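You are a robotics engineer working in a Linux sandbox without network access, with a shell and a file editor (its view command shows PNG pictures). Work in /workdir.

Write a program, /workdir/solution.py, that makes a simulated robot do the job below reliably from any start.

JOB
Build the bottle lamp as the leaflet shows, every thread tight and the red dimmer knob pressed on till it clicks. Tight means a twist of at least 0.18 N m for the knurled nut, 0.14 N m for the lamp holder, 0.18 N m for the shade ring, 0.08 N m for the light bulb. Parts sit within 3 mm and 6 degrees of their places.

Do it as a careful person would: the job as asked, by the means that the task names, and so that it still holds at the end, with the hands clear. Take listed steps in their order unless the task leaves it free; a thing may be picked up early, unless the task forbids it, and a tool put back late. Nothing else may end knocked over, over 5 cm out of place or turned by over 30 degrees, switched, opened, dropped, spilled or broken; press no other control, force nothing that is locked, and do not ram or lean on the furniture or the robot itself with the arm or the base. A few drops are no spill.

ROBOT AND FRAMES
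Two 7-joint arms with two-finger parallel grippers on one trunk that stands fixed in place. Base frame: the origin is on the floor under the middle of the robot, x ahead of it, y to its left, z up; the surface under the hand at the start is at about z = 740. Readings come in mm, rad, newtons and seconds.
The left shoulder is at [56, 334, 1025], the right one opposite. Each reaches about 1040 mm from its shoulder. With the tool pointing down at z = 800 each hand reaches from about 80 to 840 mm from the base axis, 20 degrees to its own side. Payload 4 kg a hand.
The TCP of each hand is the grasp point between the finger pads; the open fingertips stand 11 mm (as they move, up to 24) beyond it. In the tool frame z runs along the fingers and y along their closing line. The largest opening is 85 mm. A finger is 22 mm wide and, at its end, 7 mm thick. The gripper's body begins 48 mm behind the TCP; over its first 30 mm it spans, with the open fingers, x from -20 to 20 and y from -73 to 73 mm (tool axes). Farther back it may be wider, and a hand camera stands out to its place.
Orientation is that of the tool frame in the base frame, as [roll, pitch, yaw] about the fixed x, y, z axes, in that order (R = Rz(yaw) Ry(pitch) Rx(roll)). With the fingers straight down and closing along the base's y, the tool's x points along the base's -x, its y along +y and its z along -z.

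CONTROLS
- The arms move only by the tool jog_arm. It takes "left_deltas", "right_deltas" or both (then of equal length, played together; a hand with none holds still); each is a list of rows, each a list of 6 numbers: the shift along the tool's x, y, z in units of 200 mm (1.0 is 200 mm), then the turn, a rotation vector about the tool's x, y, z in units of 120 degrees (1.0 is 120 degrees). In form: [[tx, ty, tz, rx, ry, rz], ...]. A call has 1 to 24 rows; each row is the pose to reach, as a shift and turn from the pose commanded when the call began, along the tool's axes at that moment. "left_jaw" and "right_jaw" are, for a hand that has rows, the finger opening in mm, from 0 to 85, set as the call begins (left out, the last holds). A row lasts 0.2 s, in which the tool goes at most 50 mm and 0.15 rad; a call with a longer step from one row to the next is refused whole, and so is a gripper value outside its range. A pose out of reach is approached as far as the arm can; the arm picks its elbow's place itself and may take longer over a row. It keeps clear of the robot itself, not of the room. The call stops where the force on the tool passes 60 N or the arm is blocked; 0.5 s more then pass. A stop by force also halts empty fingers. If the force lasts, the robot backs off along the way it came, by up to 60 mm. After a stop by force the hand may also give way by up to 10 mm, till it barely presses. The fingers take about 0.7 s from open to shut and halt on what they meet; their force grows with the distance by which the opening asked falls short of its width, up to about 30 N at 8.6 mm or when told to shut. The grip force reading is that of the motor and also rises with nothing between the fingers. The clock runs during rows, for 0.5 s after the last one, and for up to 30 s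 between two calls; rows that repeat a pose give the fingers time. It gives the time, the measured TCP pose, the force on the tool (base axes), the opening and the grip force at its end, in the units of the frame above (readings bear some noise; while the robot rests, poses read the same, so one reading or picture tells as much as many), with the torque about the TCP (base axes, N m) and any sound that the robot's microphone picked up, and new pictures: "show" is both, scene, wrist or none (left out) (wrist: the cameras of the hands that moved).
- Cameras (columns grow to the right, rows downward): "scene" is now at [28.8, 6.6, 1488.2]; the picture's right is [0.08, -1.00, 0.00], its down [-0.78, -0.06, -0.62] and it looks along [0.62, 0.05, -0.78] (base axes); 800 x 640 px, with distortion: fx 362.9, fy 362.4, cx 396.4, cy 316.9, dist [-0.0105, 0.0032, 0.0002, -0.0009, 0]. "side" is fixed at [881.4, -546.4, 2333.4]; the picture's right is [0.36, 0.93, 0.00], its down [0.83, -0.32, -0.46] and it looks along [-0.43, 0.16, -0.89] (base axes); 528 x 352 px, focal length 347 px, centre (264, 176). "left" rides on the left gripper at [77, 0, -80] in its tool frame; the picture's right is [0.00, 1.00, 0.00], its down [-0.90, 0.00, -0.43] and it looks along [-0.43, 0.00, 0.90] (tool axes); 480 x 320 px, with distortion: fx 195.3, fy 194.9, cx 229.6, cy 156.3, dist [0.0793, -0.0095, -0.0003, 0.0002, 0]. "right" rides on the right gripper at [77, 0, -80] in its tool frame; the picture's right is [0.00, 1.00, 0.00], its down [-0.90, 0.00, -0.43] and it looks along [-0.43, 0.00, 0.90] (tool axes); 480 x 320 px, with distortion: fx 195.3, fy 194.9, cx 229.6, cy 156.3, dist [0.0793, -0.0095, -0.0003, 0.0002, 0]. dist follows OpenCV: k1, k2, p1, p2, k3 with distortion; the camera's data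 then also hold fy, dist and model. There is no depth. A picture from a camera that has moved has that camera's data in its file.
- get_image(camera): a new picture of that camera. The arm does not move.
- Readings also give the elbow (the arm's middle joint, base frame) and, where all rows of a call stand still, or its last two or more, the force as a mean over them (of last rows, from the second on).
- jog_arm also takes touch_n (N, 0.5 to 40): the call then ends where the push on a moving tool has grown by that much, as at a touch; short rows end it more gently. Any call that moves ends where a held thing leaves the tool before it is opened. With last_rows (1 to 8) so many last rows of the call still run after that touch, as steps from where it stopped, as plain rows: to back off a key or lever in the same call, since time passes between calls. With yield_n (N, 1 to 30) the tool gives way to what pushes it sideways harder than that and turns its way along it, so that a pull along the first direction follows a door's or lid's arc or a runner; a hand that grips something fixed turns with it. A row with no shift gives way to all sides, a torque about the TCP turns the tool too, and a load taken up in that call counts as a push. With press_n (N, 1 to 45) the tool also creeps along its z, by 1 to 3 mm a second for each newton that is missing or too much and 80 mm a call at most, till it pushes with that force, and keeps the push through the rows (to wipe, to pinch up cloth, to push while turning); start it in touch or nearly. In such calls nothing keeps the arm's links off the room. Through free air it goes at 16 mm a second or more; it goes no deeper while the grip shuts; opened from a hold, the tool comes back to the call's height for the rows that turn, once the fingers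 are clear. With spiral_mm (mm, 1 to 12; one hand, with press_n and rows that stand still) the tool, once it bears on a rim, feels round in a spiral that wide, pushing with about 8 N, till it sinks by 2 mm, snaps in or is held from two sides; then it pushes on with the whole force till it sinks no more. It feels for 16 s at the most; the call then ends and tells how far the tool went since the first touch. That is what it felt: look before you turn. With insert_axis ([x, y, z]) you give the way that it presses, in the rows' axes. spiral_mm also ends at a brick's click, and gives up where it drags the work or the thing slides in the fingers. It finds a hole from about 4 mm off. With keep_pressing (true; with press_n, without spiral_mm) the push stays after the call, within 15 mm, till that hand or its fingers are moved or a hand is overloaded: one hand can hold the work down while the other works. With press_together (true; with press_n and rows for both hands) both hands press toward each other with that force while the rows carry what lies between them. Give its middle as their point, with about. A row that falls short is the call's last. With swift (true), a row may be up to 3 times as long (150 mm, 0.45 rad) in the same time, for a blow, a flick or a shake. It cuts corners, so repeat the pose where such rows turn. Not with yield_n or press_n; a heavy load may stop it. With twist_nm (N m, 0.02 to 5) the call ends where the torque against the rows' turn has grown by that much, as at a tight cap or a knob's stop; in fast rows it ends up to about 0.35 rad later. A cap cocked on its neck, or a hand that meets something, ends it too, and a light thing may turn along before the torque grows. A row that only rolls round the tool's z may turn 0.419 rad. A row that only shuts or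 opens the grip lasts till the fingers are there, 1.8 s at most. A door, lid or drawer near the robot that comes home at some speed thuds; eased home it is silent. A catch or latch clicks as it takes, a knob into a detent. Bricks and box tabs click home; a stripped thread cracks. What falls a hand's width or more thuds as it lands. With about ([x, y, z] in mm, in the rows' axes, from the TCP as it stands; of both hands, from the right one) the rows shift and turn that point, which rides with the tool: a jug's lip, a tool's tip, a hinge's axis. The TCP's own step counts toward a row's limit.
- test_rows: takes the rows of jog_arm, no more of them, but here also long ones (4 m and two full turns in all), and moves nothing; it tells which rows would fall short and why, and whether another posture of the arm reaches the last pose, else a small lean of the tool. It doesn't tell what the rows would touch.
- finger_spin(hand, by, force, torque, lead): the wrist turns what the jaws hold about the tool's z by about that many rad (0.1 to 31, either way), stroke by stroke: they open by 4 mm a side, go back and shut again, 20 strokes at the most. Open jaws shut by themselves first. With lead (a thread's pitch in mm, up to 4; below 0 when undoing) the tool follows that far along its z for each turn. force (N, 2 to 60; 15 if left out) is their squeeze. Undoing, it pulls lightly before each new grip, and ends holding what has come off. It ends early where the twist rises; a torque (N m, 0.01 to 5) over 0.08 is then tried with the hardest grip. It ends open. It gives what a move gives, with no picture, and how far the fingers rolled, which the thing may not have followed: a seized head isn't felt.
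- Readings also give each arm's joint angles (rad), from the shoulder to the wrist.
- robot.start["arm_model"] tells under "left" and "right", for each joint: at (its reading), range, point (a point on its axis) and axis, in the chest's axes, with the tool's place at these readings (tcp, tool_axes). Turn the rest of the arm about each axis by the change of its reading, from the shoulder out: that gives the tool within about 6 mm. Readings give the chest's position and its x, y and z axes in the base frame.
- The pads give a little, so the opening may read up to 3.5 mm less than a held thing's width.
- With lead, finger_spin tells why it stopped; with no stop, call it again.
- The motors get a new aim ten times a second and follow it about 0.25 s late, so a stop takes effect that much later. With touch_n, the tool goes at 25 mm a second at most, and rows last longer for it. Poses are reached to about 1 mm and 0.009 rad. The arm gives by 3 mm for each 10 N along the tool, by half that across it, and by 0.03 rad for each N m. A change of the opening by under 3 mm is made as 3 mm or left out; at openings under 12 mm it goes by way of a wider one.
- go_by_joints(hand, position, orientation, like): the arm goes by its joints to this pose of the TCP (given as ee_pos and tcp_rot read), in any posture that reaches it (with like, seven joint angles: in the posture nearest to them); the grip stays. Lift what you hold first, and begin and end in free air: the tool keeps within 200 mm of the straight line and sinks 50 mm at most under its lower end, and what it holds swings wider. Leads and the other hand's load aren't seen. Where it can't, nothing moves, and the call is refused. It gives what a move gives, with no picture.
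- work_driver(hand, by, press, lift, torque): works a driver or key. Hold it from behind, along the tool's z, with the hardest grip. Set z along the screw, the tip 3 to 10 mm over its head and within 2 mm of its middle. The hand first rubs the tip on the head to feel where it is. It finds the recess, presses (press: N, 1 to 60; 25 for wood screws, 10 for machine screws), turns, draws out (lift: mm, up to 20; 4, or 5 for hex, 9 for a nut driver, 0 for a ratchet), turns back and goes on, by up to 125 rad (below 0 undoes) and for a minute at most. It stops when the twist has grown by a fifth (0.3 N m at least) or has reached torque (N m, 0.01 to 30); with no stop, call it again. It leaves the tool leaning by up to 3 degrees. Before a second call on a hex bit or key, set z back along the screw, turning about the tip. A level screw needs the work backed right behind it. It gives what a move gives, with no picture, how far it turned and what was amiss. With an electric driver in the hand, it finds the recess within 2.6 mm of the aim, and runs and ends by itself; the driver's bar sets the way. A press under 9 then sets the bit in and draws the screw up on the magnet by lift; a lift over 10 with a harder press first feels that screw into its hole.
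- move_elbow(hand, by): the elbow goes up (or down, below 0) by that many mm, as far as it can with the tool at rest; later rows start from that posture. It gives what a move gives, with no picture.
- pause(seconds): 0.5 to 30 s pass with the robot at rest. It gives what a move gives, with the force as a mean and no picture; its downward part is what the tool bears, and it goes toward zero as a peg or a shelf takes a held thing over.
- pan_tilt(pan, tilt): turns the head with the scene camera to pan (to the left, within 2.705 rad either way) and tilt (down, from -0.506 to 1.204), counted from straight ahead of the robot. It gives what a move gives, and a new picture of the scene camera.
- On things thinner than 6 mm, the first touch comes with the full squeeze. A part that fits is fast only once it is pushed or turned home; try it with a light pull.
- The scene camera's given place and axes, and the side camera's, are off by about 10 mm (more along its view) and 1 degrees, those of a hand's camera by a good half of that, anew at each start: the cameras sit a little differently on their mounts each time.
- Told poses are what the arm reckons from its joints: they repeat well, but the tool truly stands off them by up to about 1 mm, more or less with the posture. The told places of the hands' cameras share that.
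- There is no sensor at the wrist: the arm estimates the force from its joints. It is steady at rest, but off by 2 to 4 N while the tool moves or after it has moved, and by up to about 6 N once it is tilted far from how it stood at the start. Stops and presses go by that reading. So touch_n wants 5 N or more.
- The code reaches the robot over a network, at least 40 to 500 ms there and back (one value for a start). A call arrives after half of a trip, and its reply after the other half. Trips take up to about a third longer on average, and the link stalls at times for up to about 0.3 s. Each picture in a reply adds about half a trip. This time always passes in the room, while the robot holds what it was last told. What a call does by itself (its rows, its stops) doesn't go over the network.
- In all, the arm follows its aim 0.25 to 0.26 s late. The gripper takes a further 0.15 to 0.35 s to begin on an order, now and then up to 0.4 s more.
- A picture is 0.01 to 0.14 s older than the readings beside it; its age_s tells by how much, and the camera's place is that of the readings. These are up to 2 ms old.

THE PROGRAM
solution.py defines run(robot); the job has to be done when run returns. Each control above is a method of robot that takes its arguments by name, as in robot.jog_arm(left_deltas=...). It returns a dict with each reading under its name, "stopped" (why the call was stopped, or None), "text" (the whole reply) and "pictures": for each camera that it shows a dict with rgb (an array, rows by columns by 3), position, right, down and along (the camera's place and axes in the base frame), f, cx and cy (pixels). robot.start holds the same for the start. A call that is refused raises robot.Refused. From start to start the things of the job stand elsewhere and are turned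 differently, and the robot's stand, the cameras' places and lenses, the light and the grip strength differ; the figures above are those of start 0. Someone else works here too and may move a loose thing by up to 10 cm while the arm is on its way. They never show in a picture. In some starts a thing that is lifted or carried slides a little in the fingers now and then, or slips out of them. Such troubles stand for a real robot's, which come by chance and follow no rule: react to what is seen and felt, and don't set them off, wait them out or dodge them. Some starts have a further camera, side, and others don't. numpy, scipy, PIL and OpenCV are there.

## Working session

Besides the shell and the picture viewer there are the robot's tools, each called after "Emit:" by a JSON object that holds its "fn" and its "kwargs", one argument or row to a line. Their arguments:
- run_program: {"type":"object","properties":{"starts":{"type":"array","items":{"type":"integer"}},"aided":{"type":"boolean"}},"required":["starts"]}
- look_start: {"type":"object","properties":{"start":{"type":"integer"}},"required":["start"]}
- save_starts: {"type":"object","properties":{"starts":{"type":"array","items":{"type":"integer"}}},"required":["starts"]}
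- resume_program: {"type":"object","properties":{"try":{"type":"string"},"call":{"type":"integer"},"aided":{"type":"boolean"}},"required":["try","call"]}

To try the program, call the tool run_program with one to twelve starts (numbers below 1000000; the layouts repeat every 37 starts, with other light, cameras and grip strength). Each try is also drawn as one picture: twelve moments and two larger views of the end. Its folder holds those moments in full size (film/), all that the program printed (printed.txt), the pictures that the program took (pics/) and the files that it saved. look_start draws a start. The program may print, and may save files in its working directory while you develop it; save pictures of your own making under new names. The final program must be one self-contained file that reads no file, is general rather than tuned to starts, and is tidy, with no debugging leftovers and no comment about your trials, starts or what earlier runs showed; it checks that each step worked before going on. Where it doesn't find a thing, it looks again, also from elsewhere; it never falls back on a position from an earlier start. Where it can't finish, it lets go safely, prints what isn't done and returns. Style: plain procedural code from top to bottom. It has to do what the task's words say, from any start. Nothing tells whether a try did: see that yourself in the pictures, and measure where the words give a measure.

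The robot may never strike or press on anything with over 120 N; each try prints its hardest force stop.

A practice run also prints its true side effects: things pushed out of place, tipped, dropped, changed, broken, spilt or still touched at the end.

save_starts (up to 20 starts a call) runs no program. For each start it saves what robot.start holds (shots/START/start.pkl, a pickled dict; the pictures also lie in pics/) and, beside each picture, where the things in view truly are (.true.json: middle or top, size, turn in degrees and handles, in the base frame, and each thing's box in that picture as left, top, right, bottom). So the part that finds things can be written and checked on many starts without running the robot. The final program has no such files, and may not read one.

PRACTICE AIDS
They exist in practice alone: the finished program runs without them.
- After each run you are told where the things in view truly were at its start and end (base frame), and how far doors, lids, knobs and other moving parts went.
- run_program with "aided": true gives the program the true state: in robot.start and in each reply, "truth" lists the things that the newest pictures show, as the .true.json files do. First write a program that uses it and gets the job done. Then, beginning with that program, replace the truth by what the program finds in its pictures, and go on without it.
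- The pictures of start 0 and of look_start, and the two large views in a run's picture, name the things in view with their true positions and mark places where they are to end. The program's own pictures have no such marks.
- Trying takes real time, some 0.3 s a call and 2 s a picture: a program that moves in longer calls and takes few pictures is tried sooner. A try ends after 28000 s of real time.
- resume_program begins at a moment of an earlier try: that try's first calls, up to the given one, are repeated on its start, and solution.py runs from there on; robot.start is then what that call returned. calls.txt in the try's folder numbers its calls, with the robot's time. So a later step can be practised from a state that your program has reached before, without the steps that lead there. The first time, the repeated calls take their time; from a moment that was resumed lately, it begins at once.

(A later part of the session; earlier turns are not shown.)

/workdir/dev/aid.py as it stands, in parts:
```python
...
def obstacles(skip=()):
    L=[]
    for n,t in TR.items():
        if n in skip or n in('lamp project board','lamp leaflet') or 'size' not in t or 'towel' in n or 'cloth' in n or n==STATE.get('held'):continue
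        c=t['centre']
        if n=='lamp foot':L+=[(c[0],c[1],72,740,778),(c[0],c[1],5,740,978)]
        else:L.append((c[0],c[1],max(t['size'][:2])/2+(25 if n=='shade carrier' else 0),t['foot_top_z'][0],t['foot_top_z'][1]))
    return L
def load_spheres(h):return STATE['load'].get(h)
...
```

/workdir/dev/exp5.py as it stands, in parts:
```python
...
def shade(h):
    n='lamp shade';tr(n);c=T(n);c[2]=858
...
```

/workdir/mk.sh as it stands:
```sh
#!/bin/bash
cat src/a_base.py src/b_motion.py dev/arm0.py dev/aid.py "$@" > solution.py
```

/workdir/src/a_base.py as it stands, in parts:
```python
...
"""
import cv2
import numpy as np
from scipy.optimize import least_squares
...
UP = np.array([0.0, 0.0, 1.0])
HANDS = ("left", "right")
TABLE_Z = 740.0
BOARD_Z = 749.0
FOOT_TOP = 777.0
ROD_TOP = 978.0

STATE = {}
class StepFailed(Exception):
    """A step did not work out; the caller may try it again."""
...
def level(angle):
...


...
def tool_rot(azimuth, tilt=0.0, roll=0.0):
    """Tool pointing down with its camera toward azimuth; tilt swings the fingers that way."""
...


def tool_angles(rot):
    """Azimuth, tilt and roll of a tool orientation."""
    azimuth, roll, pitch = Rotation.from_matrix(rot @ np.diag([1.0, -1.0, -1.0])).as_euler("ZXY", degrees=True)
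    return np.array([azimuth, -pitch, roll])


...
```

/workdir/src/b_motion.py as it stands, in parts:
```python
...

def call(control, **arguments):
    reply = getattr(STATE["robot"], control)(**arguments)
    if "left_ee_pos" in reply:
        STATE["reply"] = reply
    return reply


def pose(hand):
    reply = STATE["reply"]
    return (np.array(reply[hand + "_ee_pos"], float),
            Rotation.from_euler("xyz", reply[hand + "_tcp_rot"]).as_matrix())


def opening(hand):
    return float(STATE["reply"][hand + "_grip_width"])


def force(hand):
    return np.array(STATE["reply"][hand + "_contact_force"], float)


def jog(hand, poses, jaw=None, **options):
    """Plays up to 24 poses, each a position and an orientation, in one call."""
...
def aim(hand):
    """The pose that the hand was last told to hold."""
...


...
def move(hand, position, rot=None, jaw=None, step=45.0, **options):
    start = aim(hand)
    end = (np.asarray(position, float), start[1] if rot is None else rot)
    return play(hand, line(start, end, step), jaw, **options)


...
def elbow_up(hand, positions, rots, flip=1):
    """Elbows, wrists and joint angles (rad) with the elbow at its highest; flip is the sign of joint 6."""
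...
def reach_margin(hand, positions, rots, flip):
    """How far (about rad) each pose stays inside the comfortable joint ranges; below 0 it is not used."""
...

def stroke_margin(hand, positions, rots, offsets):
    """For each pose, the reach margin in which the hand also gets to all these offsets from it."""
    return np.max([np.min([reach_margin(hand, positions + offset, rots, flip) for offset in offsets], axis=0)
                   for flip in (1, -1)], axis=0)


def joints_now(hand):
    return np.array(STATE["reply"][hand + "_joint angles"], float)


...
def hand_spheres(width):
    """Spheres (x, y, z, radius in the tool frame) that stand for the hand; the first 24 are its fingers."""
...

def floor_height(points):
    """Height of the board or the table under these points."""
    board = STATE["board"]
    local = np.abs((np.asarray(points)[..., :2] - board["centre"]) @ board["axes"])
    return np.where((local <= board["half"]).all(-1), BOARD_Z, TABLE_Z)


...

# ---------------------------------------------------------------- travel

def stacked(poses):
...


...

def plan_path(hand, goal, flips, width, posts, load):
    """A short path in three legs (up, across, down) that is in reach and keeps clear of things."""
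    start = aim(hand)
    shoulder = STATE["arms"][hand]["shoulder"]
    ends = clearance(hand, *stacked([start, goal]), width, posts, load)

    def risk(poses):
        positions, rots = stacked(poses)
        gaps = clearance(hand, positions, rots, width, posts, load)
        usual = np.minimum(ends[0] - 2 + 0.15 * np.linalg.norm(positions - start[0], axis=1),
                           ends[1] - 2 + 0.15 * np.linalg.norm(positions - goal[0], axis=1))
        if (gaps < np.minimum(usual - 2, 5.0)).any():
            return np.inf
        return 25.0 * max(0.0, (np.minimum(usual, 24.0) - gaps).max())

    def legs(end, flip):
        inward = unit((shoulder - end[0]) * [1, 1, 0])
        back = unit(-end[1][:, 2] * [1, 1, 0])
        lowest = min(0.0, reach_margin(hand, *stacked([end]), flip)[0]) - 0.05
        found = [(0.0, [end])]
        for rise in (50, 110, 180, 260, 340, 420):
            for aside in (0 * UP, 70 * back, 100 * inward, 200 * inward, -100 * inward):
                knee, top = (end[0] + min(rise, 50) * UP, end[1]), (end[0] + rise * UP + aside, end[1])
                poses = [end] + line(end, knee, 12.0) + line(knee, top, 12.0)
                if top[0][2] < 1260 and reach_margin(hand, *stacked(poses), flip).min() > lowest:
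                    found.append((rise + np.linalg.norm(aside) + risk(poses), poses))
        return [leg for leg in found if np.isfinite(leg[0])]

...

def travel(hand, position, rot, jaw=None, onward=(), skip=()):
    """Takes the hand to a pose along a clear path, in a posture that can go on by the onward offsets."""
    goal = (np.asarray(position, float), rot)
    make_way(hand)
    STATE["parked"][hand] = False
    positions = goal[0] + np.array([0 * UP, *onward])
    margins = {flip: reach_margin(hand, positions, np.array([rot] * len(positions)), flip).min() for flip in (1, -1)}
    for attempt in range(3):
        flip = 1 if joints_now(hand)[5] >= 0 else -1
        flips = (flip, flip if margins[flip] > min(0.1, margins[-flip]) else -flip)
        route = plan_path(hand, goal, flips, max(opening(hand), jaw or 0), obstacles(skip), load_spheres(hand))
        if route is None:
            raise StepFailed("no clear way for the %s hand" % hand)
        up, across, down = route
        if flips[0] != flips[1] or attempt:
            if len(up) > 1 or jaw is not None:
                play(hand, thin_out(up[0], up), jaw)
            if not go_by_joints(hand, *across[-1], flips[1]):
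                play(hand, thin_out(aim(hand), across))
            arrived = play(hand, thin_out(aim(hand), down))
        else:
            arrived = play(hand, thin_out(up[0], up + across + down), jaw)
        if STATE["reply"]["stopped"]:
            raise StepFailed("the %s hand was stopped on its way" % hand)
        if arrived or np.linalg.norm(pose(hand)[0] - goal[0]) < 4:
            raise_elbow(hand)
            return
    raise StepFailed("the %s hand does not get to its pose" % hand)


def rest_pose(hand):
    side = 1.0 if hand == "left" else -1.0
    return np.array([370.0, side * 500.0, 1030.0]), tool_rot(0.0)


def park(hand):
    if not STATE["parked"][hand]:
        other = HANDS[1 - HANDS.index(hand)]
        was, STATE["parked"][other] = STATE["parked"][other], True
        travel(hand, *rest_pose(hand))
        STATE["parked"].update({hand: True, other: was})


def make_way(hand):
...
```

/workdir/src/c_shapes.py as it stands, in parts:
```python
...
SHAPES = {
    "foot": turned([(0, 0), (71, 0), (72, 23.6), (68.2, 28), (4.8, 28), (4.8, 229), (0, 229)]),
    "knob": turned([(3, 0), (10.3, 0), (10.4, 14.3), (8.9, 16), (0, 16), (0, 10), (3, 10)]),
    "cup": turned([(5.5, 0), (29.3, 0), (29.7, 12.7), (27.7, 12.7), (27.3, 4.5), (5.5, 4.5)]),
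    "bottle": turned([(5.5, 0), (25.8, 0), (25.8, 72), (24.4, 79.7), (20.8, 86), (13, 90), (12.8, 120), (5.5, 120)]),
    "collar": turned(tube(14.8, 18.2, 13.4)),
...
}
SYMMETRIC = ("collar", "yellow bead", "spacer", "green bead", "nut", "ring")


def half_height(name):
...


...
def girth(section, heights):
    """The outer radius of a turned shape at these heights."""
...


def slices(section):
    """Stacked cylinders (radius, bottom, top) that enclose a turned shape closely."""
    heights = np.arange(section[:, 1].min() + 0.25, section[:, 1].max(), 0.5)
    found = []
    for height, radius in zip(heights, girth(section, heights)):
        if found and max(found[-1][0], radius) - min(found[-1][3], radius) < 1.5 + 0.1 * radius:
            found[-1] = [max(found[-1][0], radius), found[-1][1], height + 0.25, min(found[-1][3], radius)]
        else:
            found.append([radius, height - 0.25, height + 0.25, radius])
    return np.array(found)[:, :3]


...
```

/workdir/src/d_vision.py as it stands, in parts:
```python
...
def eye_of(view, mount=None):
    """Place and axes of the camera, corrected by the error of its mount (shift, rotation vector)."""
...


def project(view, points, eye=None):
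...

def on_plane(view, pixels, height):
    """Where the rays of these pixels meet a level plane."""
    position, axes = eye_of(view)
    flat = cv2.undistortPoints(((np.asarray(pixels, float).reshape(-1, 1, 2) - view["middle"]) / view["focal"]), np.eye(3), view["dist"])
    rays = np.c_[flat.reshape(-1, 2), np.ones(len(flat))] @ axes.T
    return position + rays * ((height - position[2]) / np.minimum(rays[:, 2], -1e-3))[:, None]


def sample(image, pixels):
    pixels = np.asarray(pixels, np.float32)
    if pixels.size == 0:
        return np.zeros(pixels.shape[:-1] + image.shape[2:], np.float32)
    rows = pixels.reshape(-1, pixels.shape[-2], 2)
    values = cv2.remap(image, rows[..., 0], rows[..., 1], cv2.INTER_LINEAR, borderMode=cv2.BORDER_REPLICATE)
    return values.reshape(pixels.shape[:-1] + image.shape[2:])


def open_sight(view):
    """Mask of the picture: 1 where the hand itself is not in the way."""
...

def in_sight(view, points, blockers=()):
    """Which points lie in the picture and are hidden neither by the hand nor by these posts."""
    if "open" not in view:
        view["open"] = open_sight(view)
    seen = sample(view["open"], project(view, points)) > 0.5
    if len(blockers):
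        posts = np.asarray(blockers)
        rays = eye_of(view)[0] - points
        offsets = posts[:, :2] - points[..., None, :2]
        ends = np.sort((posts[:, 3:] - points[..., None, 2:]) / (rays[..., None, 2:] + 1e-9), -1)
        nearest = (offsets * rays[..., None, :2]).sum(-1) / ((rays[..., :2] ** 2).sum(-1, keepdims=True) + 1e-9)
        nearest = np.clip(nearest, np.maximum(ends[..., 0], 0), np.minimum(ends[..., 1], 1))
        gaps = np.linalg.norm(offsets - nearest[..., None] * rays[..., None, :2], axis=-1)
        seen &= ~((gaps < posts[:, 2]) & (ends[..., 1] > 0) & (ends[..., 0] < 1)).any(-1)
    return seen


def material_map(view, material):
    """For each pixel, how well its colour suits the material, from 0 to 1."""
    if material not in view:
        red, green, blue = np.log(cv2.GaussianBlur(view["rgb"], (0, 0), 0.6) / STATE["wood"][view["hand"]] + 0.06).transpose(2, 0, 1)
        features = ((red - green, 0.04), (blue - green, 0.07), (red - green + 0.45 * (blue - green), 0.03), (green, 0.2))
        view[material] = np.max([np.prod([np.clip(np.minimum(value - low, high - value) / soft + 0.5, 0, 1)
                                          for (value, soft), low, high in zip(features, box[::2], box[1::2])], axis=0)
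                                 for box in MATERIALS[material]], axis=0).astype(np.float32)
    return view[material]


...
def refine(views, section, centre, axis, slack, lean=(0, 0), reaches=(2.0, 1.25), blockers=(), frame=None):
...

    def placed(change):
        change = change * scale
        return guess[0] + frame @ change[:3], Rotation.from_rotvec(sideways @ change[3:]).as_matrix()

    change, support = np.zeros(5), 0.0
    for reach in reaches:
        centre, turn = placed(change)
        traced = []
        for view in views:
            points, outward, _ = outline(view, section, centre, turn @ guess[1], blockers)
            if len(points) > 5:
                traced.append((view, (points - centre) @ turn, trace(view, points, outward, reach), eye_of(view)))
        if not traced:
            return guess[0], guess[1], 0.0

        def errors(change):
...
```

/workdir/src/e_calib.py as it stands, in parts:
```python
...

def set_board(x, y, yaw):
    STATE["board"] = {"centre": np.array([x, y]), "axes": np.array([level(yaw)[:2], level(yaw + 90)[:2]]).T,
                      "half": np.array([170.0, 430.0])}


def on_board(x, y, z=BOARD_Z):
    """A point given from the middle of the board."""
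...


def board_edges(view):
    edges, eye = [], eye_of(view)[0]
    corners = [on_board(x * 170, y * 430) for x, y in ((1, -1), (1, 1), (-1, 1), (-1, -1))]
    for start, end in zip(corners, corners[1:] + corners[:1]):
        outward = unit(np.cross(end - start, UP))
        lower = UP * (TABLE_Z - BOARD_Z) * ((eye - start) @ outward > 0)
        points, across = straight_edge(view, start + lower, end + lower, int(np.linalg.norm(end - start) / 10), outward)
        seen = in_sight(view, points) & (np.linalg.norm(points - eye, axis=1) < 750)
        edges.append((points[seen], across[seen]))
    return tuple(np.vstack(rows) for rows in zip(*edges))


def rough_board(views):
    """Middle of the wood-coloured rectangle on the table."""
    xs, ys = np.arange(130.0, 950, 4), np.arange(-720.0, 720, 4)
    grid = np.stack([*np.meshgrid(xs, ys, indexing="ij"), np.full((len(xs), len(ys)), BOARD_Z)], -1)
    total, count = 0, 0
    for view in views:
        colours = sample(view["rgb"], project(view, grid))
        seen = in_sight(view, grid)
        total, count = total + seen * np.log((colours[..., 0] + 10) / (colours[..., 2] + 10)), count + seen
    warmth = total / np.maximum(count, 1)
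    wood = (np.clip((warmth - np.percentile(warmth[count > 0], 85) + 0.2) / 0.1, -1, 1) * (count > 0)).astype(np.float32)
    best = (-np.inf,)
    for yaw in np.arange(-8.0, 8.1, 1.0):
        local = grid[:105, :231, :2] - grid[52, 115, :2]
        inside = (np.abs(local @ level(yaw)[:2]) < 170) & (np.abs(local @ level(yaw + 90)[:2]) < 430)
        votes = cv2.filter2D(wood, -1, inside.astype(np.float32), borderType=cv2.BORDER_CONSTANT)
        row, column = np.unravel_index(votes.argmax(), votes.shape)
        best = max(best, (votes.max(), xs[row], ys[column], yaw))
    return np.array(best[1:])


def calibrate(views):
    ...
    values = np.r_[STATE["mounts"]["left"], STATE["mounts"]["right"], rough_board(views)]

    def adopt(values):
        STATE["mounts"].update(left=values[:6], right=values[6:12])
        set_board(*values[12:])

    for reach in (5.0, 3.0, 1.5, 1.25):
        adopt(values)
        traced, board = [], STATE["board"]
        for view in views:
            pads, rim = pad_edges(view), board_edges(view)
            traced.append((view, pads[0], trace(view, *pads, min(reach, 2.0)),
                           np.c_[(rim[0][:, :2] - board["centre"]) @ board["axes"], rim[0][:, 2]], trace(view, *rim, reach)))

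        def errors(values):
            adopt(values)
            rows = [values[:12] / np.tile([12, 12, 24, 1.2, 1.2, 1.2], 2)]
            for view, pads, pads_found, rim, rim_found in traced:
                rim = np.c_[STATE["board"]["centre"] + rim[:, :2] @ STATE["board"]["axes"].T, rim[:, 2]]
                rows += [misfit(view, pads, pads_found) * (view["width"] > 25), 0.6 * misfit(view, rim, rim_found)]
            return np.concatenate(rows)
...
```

```bash
cd /workdir && cp -r src src_bak1 && python3 - <<'E'
import re
p='src/b_motion.py';s=open(p).read()

s=s.replace('''def call(control, **arguments):
    reply = getattr(STATE["robot"], control)(**arguments)
    if "left_ee_pos" in reply:
        STATE["reply"] = reply
    return reply
''','''def call(control, **arguments):
    """Calls the robot, keeps its readings, and notices a click or a part that has left the fingers."""
    reply = getattr(STATE["robot"], control)(**arguments)
    if "left_ee_pos" in reply:
        STATE["reply"] = reply
    STATE["clicked"] |= any(row.startswith("heard") and ("snap" in row or "click" in row) for row in reply["text"].splitlines())
    for hand, hold in list(STATE["held"].items()):
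        if opening(hand) < grip_width(hold["name"]) / 2 or hand + " hand): the held thing left" in (reply["stopped"] or ""):
            del STATE["held"][hand]
            STATE["fallen"].add(hold["name"])
            STATE["lost at"][hold["name"]] = pose(hand)[0]
            raise StepFailed("it slipped out of the fingers")
    return reply
''')

s=s.replace('''def force(hand):
    return np.array(STATE["reply"][hand + "_contact_force"], float)


''','''def other_hand(hand):
    return HANDS[1 - HANDS.index(hand)]


''')

a=s.index('def stroke_margin');b=s.index('def joints_now')
s=s[:a]+'''def reach_merit(hand, stations, rots):
    """For each orientation, how easily one posture of the arm serves all its stations: up to 10, or -inf."""
    margins = [np.min([reach_margin(hand, positions, rots, flip) for positions in stations], axis=0) for flip in (1, -1)]
    return np.max([np.where(margin > 0, 40 * np.minimum(margin, 0.25) - price, -np.inf)
                   for margin, price in zip(margins, (0, 5))], axis=0)


'''+s[b:]

a=s.index('def floor_height');b=s.index('# ---------------------------------------------------------------- travel')
s=s[:a]+'''def seen_from(thing, points):
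    """Level coordinates of points in the frame of the board or the leaflet."""
    return np.moveaxis((np.asarray(points)[..., :2] - STATE[thing]["centre"]) @ STATE[thing]["axes"], -1, 0)


def floor_height(points):
    """Height of the board or the table under these points."""
    x, y = seen_from("board", points)
    return np.where((np.abs(x) <= BOARD_HALF[0]) & (np.abs(y) <= BOARD_HALF[1]), BOARD_Z, TABLE_Z)


def corner_gap(a, b):
    """Distance from a solid that is bounded two ways, given how far outside each bound a point lies."""
    return np.hypot(np.maximum(a, 0), np.maximum(b, 0)) + np.minimum(np.maximum(a, b), 0)


def post_gaps(centres, radii, posts):
    """Gaps, up to 40, between spheres and upright posts (x, y, radius, bottom, top)."""
    x, y, z = np.moveaxis(centres, -1, 0).astype(np.float32)
    gaps = np.zeros_like(x) + (radii + 40).astype(np.float32)
    near = np.max(radii) + 40
    low, high = centres.reshape(-1, 3).min(0) - near, centres.reshape(-1, 3).max(0) + near
    for px, py, radius, bottom, top in np.asarray(posts, np.float32):
        if low[0] - radius < px < high[0] + radius and low[1] - radius < py < high[1] + radius and low[2] < top and bottom < high[2]:
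            gaps = np.minimum(gaps, corner_gap(np.hypot(x - px, y - py) - radius, np.maximum(z - top, bottom - z)))
    return gaps - radii


def floor_gaps(centres, radii):
    x, y = seen_from("board", centres)
    beside = np.maximum(np.abs(x) - BOARD_HALF[0], np.abs(y) - BOARD_HALF[1])
    return np.minimum(centres[..., 2] - TABLE_Z, corner_gap(beside, centres[..., 2] - BOARD_Z)) - radii


def thing_gaps(centres, radii, posts):
    """Gaps between spheres and the posts, the leaflet, and the cloths at either end of the table."""
    x, y = seen_from("board", centres)
    behind, along = seen_from("leaflet", centres)
    height = centres[..., 2]
    cloths = np.max([np.where(y > 0, 460, 500) - np.abs(y), 50 - x, height - 800], axis=0)
    leaflet = np.max([0.5 * (height - TABLE_Z) - 0.866 * behind - 3, height - 1012, np.abs(along) - 225], axis=0)
    return np.minimum(np.minimum(cloths, leaflet) - radii, post_gaps(centres, radii, posts))


def placed(spheres, positions, rots):
    return positions[:, None] + spheres[:, :3] @ rots.transpose(0, 2, 1), spheres[:, 3]


def hand_gaps(positions, rots, width, posts):
    """Least gaps of the fingers to the floor, of the fingers to things, and of the rest of the hand to either."""
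    fingers, rest = (placed(spheres, positions, rots) for spheres in np.split(hand_spheres(width), [24]))
    return (floor_gaps(*fingers).min(1), thing_gaps(*fingers, posts).min(1),
            np.minimum(floor_gaps(*rest), thing_gaps(*rest, posts)).min(1))


def forearm_gaps(hand, positions, rots, posts):
    elbows, wrists, _ = elbow_up(hand, positions, rots)
    centres = wrists[:, None] + (elbows - wrists)[:, None] * np.array([0.2, 0.4, 0.6, 0.8, 1.0])[:, None]
    return np.minimum(floor_gaps(centres, 62.0), thing_gaps(centres, np.full(5, 62.0), posts)).min(1)


def clearance(hand, positions, rots, width, posts):
    """Least gap of the hand, its load and the forearm to anything."""
    gaps = [*hand_gaps(positions, rots, width, posts), forearm_gaps(hand, positions, rots, posts)]
    if hand in STATE["held"]:
        load = placed(STATE["held"][hand]["spheres"], positions, rots)
        gaps.append(np.minimum(floor_gaps(*load), thing_gaps(*load, posts)).min(1))
    return np.min(gaps, axis=0)


'''+s[b:]

s=s.replace('def plan_path(hand, goal, flips, width, posts, load):','def plan_path(hand, goal, flips, width):')
s=s.replace('''    start = aim(hand)
    shoulder = STATE["arms"][hand]["shoulder"]
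    ends = clearance(hand, *stacked([start, goal]), width, posts, load)
''','''    start, posts = aim(hand), obstacles()
    shoulder = STATE["arms"][hand]["shoulder"]
    ends = clearance(hand, *stacked([start, goal]), width, posts)
    far = np.linalg.norm((goal[0] - start[0])[:2]) > 120
''')
s=s.replace('gaps = clearance(hand, positions, rots, width, posts, load)','gaps = clearance(hand, positions, rots, width, posts)')
s=s.replace('''        return [leg for leg in found if np.isfinite(leg[0])]''','''        return [(cost + 4 * far * max(0.0, TRAVEL_Z - poses[-1][0][2]), poses) for cost, poses in found if np.isfinite(cost)]''')
s=s.replace('def travel(hand, position, rot, jaw=None, onward=(), skip=()):','def travel(hand, position, rot, jaw=None, onward=()):')
s=s.replace('''    make_way(hand)
    STATE["parked"][hand] = False
''','''    if not STATE["parked"][other_hand(hand)]:
        park(other_hand(hand))
    STATE["parked"][hand] = False
''')
s=s.replace('max(opening(hand), jaw or 0), obstacles(skip), load_spheres(hand))','max(opening(hand), jaw or 0))')
a=s.index('def rest_pose')
s=s[:a]+'''def rest_pose(hand):
    return np.array([370.0, 500.0 if hand == "left" else -500.0, 1060.0]), tool_rot(0.0)


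def park(hand):
    """Takes a hand out to its side, where it is not in the other one's way."""
    was, STATE["parked"][other_hand(hand)] = STATE["parked"][other_hand(hand)], True
    try:
        travel(hand, *rest_pose(hand))
        STATE["parked"][hand] = True
    finally:
        STATE["parked"][other_hand(hand)] = was
'''
open(p,'w').write(s)

p='src/a_base.py';s=open(p).read()
s=s.replace('''import cv2
import numpy''','''import itertools

import cv2
import numpy''')
s=s.replace('''FOOT_TOP = 777.0
ROD_TOP = 978.0
''','''BOARD_HALF = (170.0, 430.0)
FOOT_TOP = 777.0
SHAFT_RADIUS = 52.0
TRAVEL_Z = 915.0

# The leaflet's steps: the height of each part's underside on the lamp, and the top of what it goes onto.
STEPS = {
    "knob": (777.0, 786.0), "cup": (777.0, 978.0), "bottle": (781.5, 978.0), "collar": (873.5, 978.0),
    "cap": (893.5, 978.0), "yellow bead": (906.5, 978.0), "spacer": (928.5, 978.0), "green bead": (938.5, 978.0),
    "nut": (956.5, 978.0), "holder": (970.0, 978.0), "carrier": (992.0, 1022.0), "ring": (1001.0, 1022.0),
    "bulb": (1003.0, 1022.0), "shade": (995.0, 1072.0),
}

# How far each thread runs, its pitch, and the twist (N m) it is tightened with.
THREADS = {"nut": (10.5, 1.5, 0.26), "holder": (5.0, 1.5, 0.21), "ring": (6.0, 2.0, 0.26), "bulb": (8.0, 2.8, 0.12)}

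# The stretch of each part, from its underside, that the pads hold, and the best angle between tool and axis.
GRIPS = {
    "foot": (165, 195, 55), "knob": (1, 14, 25), "cup": (0.5, 12.5, 55), "bottle": (92, 120, 35), "collar": (0.5, 13, 30),
    "cap": (0.5, 9.5, 30), "yellow bead": (9, 13, 30), "spacer": (0.5, 9.5, 30), "green bead": (7, 11, 30),
    "nut": (0.5, 10.5, 20), "holder": (25, 52, 30), "carrier": (0.5, 8.5, 10), "ring": (0.5, 11.5, 20),
    "bulb": (46, 50, 30), "shade": (102, 116, 25),
}
''')
s=s.replace('''def tool_angles(rot):
    """Azimuth, tilt and roll of a tool orientation."""
    azimuth, roll, pitch = Rotation.from_matrix(rot @ np.diag([1.0, -1.0, -1.0])).as_euler("ZXY", degrees=True)
    return np.array([azimuth, -pitch, roll])
''','''def turned_by(angles):
    """Rotations about the upward direction."""
    return Rotation.from_rotvec(np.radians(angles)[..., None] * UP).as_matrix()
''')
open(p,'w').write(s)

p='src/e_calib.py';s=open(p).read()
s=s.replace('''def set_board(x, y, yaw):
    STATE["board"] = {"centre": np.array([x, y]), "axes": np.array([level(yaw)[:2], level(yaw + 90)[:2]]).T,
                      "half": np.array([170.0, 430.0])}
''','''def set_frame(thing, x, y, yaw):
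    STATE[thing] = {"centre": np.array([x, y]), "axes": np.array([level(yaw)[:2], level(yaw + 90)[:2]]).T}
''')
s=s.replace('set_board(*values[12:])','set_frame("board", *values[12:])')
s=s.replace('on_board(x * 170, y * 430)','on_board(x * BOARD_HALF[0], y * BOARD_HALF[1])')
s=s.replace('(np.abs(local @ level(yaw)[:2]) < 170) & (np.abs(local @ level(yaw + 90)[:2]) < 430)','(np.abs(local @ level(yaw)[:2]) < BOARD_HALF[0]) & (np.abs(local @ level(yaw + 90)[:2]) < BOARD_HALF[1])')
s=s.replace('''        traced, board = [], STATE["board"]''','''        traced = []''')
s=s.replace('''np.c_[(rim[0][:, :2] - board["centre"]) @ board["axes"], rim[0][:, 2]]''','''np.c_[seen_from("board", rim[0]).T, rim[0][:, 2]]''')
open(p,'w').write(s)

p='src/d_vision.py';s=open(p).read()
a=s.index('def on_plane');b=s.index('def sample')
s=s[:a]+s[b:]
a=s.index('def in_sight');b=s.index('def material_map')
s=s[:a]+'''def hidden(eye, points, posts):
    """Which points the posts hide from the eye."""
    posts = np.asarray(posts).reshape(-1, 5)
    rays = eye - points
    offsets = posts[:, :2] - points[..., None, :2]
    ends = np.sort((posts[:, 3:] - points[..., None, 2:]) / (rays[..., None, 2:] + 1e-9), -1)
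    nearest = (offsets * rays[..., None, :2]).sum(-1) / ((rays[..., :2] ** 2).sum(-1, keepdims=True) + 1e-9)
    nearest = np.clip(nearest, np.maximum(ends[..., 0], 0), np.minimum(ends[..., 1], 1))
    gaps = np.linalg.norm(offsets - nearest[..., None] * rays[..., None, :2], axis=-1)
    return ((gaps < posts[:, 2]) & (ends[..., 1] > 0) & (ends[..., 0] < 1)).any(-1)


def in_sight(view, points, blockers=()):
    """Which points lie in the picture and are hidden neither by the hand nor by these posts."""
    if "open" not in view:
        view["open"] = open_sight(view)
    seen = sample(view["open"], project(view, points)) > 0.5
    return seen & ~hidden(eye_of(view)[0], points, blockers) if len(blockers) else seen


def blocking(views, centre, radius, posts):
    """Those of the posts that stand near a line of sight to a ball."""
    posts = np.asarray(posts).reshape(-1, 5)
    grown = posts + radius * np.array([0, 0, 1, -1, 1])
    eyes = np.array([eye_of(view)[0] for view in views])
    return posts[[hidden(eyes, centre[None], post).any() for post in grown]]


'''+s[b:]
s=s.replace('''    def placed(change):''','''    def moved(change):''').replace('placed(change)','moved(change)')
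open(p,'w').write(s)

p='src/c_shapes.py';s=open(p).read()
s=s.replace('''SYMMETRIC = ("collar", "yellow bead", "spacer", "green bead", "nut", "ring")
''','''SYMMETRIC = ("collar", "yellow bead", "spacer", "green bead", "nut", "ring")
SPOKED = ("carrier", "shade")
''')
a=s.index('def slices')
s=s[:a]+'''def grip_width(name):
    return 2 * float(girth(SHAPES[name], np.mean(GRIPS[name][:2]) - half_height(name)))


def slices(section, tolerance):
    """Stacked cylinders (radius, bottom, top) that enclose a turned shape within a tolerance."""
    heights = np.arange(section[:, 1].min() + 0.25, section[:, 1].max(), 0.5)
    found = []
    for height, radius in zip(heights, girth(section, heights)):
        if found and max(found[-1][0], radius) - min(found[-1][3], radius) < tolerance * (1 + radius / 30):
            found[-1] = [max(found[-1][0], radius), found[-1][1], height + 0.25, min(found[-1][3], radius)]
        else:
            found.append([radius, height - 0.25, height + 0.25, radius])
    return np.array(found)[:, :3]


def spoke_points(name, place, radii):
    """Points on the four spokes of the carrier or the shade."""
    height = -2.5 if name == "carrier" else 37.0
    spokes = np.array([place["spoke"], np.cross(place["axis"], place["spoke"])])
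    return place["centre"] + height * place["axis"] + (np.vstack([spokes, -spokes])[:, None] * np.array(radii)[:, None]).reshape(-1, 3)


def upright(centre, turn=45.0):
    """A place: the middle of a part, its axis and, for what has spokes, the direction of one."""
    return {"centre": np.asarray(centre, float), "axis": UP, "spoke": level(turn)}


def carried(place, rot, position=0 * UP):
    """A place that is turned about the origin and then shifted."""
    return {"centre": position + rot @ place["centre"], "axis": rot @ place["axis"], "spoke": rot @ place["spoke"]}


def posts_of(name, place, tolerance=2.2):
    """Upright cylinders (x, y, radius, bottom, top) that enclose a part."""
    cosine = abs(place["axis"][2])
    sine = np.sqrt(max(1 - cosine ** 2, 0))
    posts = []
    for radius, bottom, top in slices(SHAPES[name], tolerance):
        cuts = np.linspace(bottom, top, 2 + int((top - bottom) * sine / 12))
        for low, high in zip(cuts, cuts[1:]):
            x, y, z = place["centre"] + place["axis"] * (low + high) / 2
            extent = (high - low) / 2 * cosine + radius * sine
            posts.append((x, y, radius + (high - low) / 2 * sine * (0.25 + 0.75 * cosine), z - extent, z + extent))
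    if name == "carrier":
        posts += [(x, y, 4.0, z - 2, z + 2) for x, y, z in spoke_points(name, place, np.arange(23, 76, 7))]
        posts += [(x, y, 5.0, z - 7, z + 7) for x, y, z in spoke_points(name, place, [78]) + 5 * place["axis"]]
    return posts


def spheres_of(name, place):
    """Spheres (x, y, z, radius) that stand for a part."""
    rows = []
    for x, y, radius, bottom, top in posts_of(name, upright(0 * UP, 0.0)):
        size = min(radius, max((top - bottom) / 2, 3.0), 14.0)
        ring = radius - size
        angles = np.linspace(0, 360, 1 + int(4 * ring / max(size, 6)), endpoint=False)
        heights = np.linspace(bottom + size, top - size, max(1, int(np.ceil((top - bottom) / (1.6 * max(size, 8))))))
        rows += [(*(np.array([x, y, height]) + ring * level(angle)), size) for angle in angles for height in heights]
    rows = np.array(rows)
    frame = np.array([place["spoke"], np.cross(place["axis"], place["spoke"]), place["axis"]])
    return np.c_[place["centre"] + rows[:, :3] @ frame, rows[:, 3]]
'''
open(p,'w').write(s)
E
grep -n "yaw" src/*.py | grep -v "e_calib"
```

```text
src/f_find.py:22:    for yaw in np.arange(-24.0, 24.1, 1.5):
src/f_find.py:23:        behind, along = local @ level(yaw)[:2], local @ level(yaw + 90)[:2]
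src/f_find.py:26:        best = max(best, (votes.max(), yaw, votes.argmax()))
src/f_find.py:163:def spoke_yaw(views, name, place, blockers=()):
src/f_find.py:167:    points = np.array([spoke_points(name, dict(place, yaw=turn), radii) for turn in turns])
```

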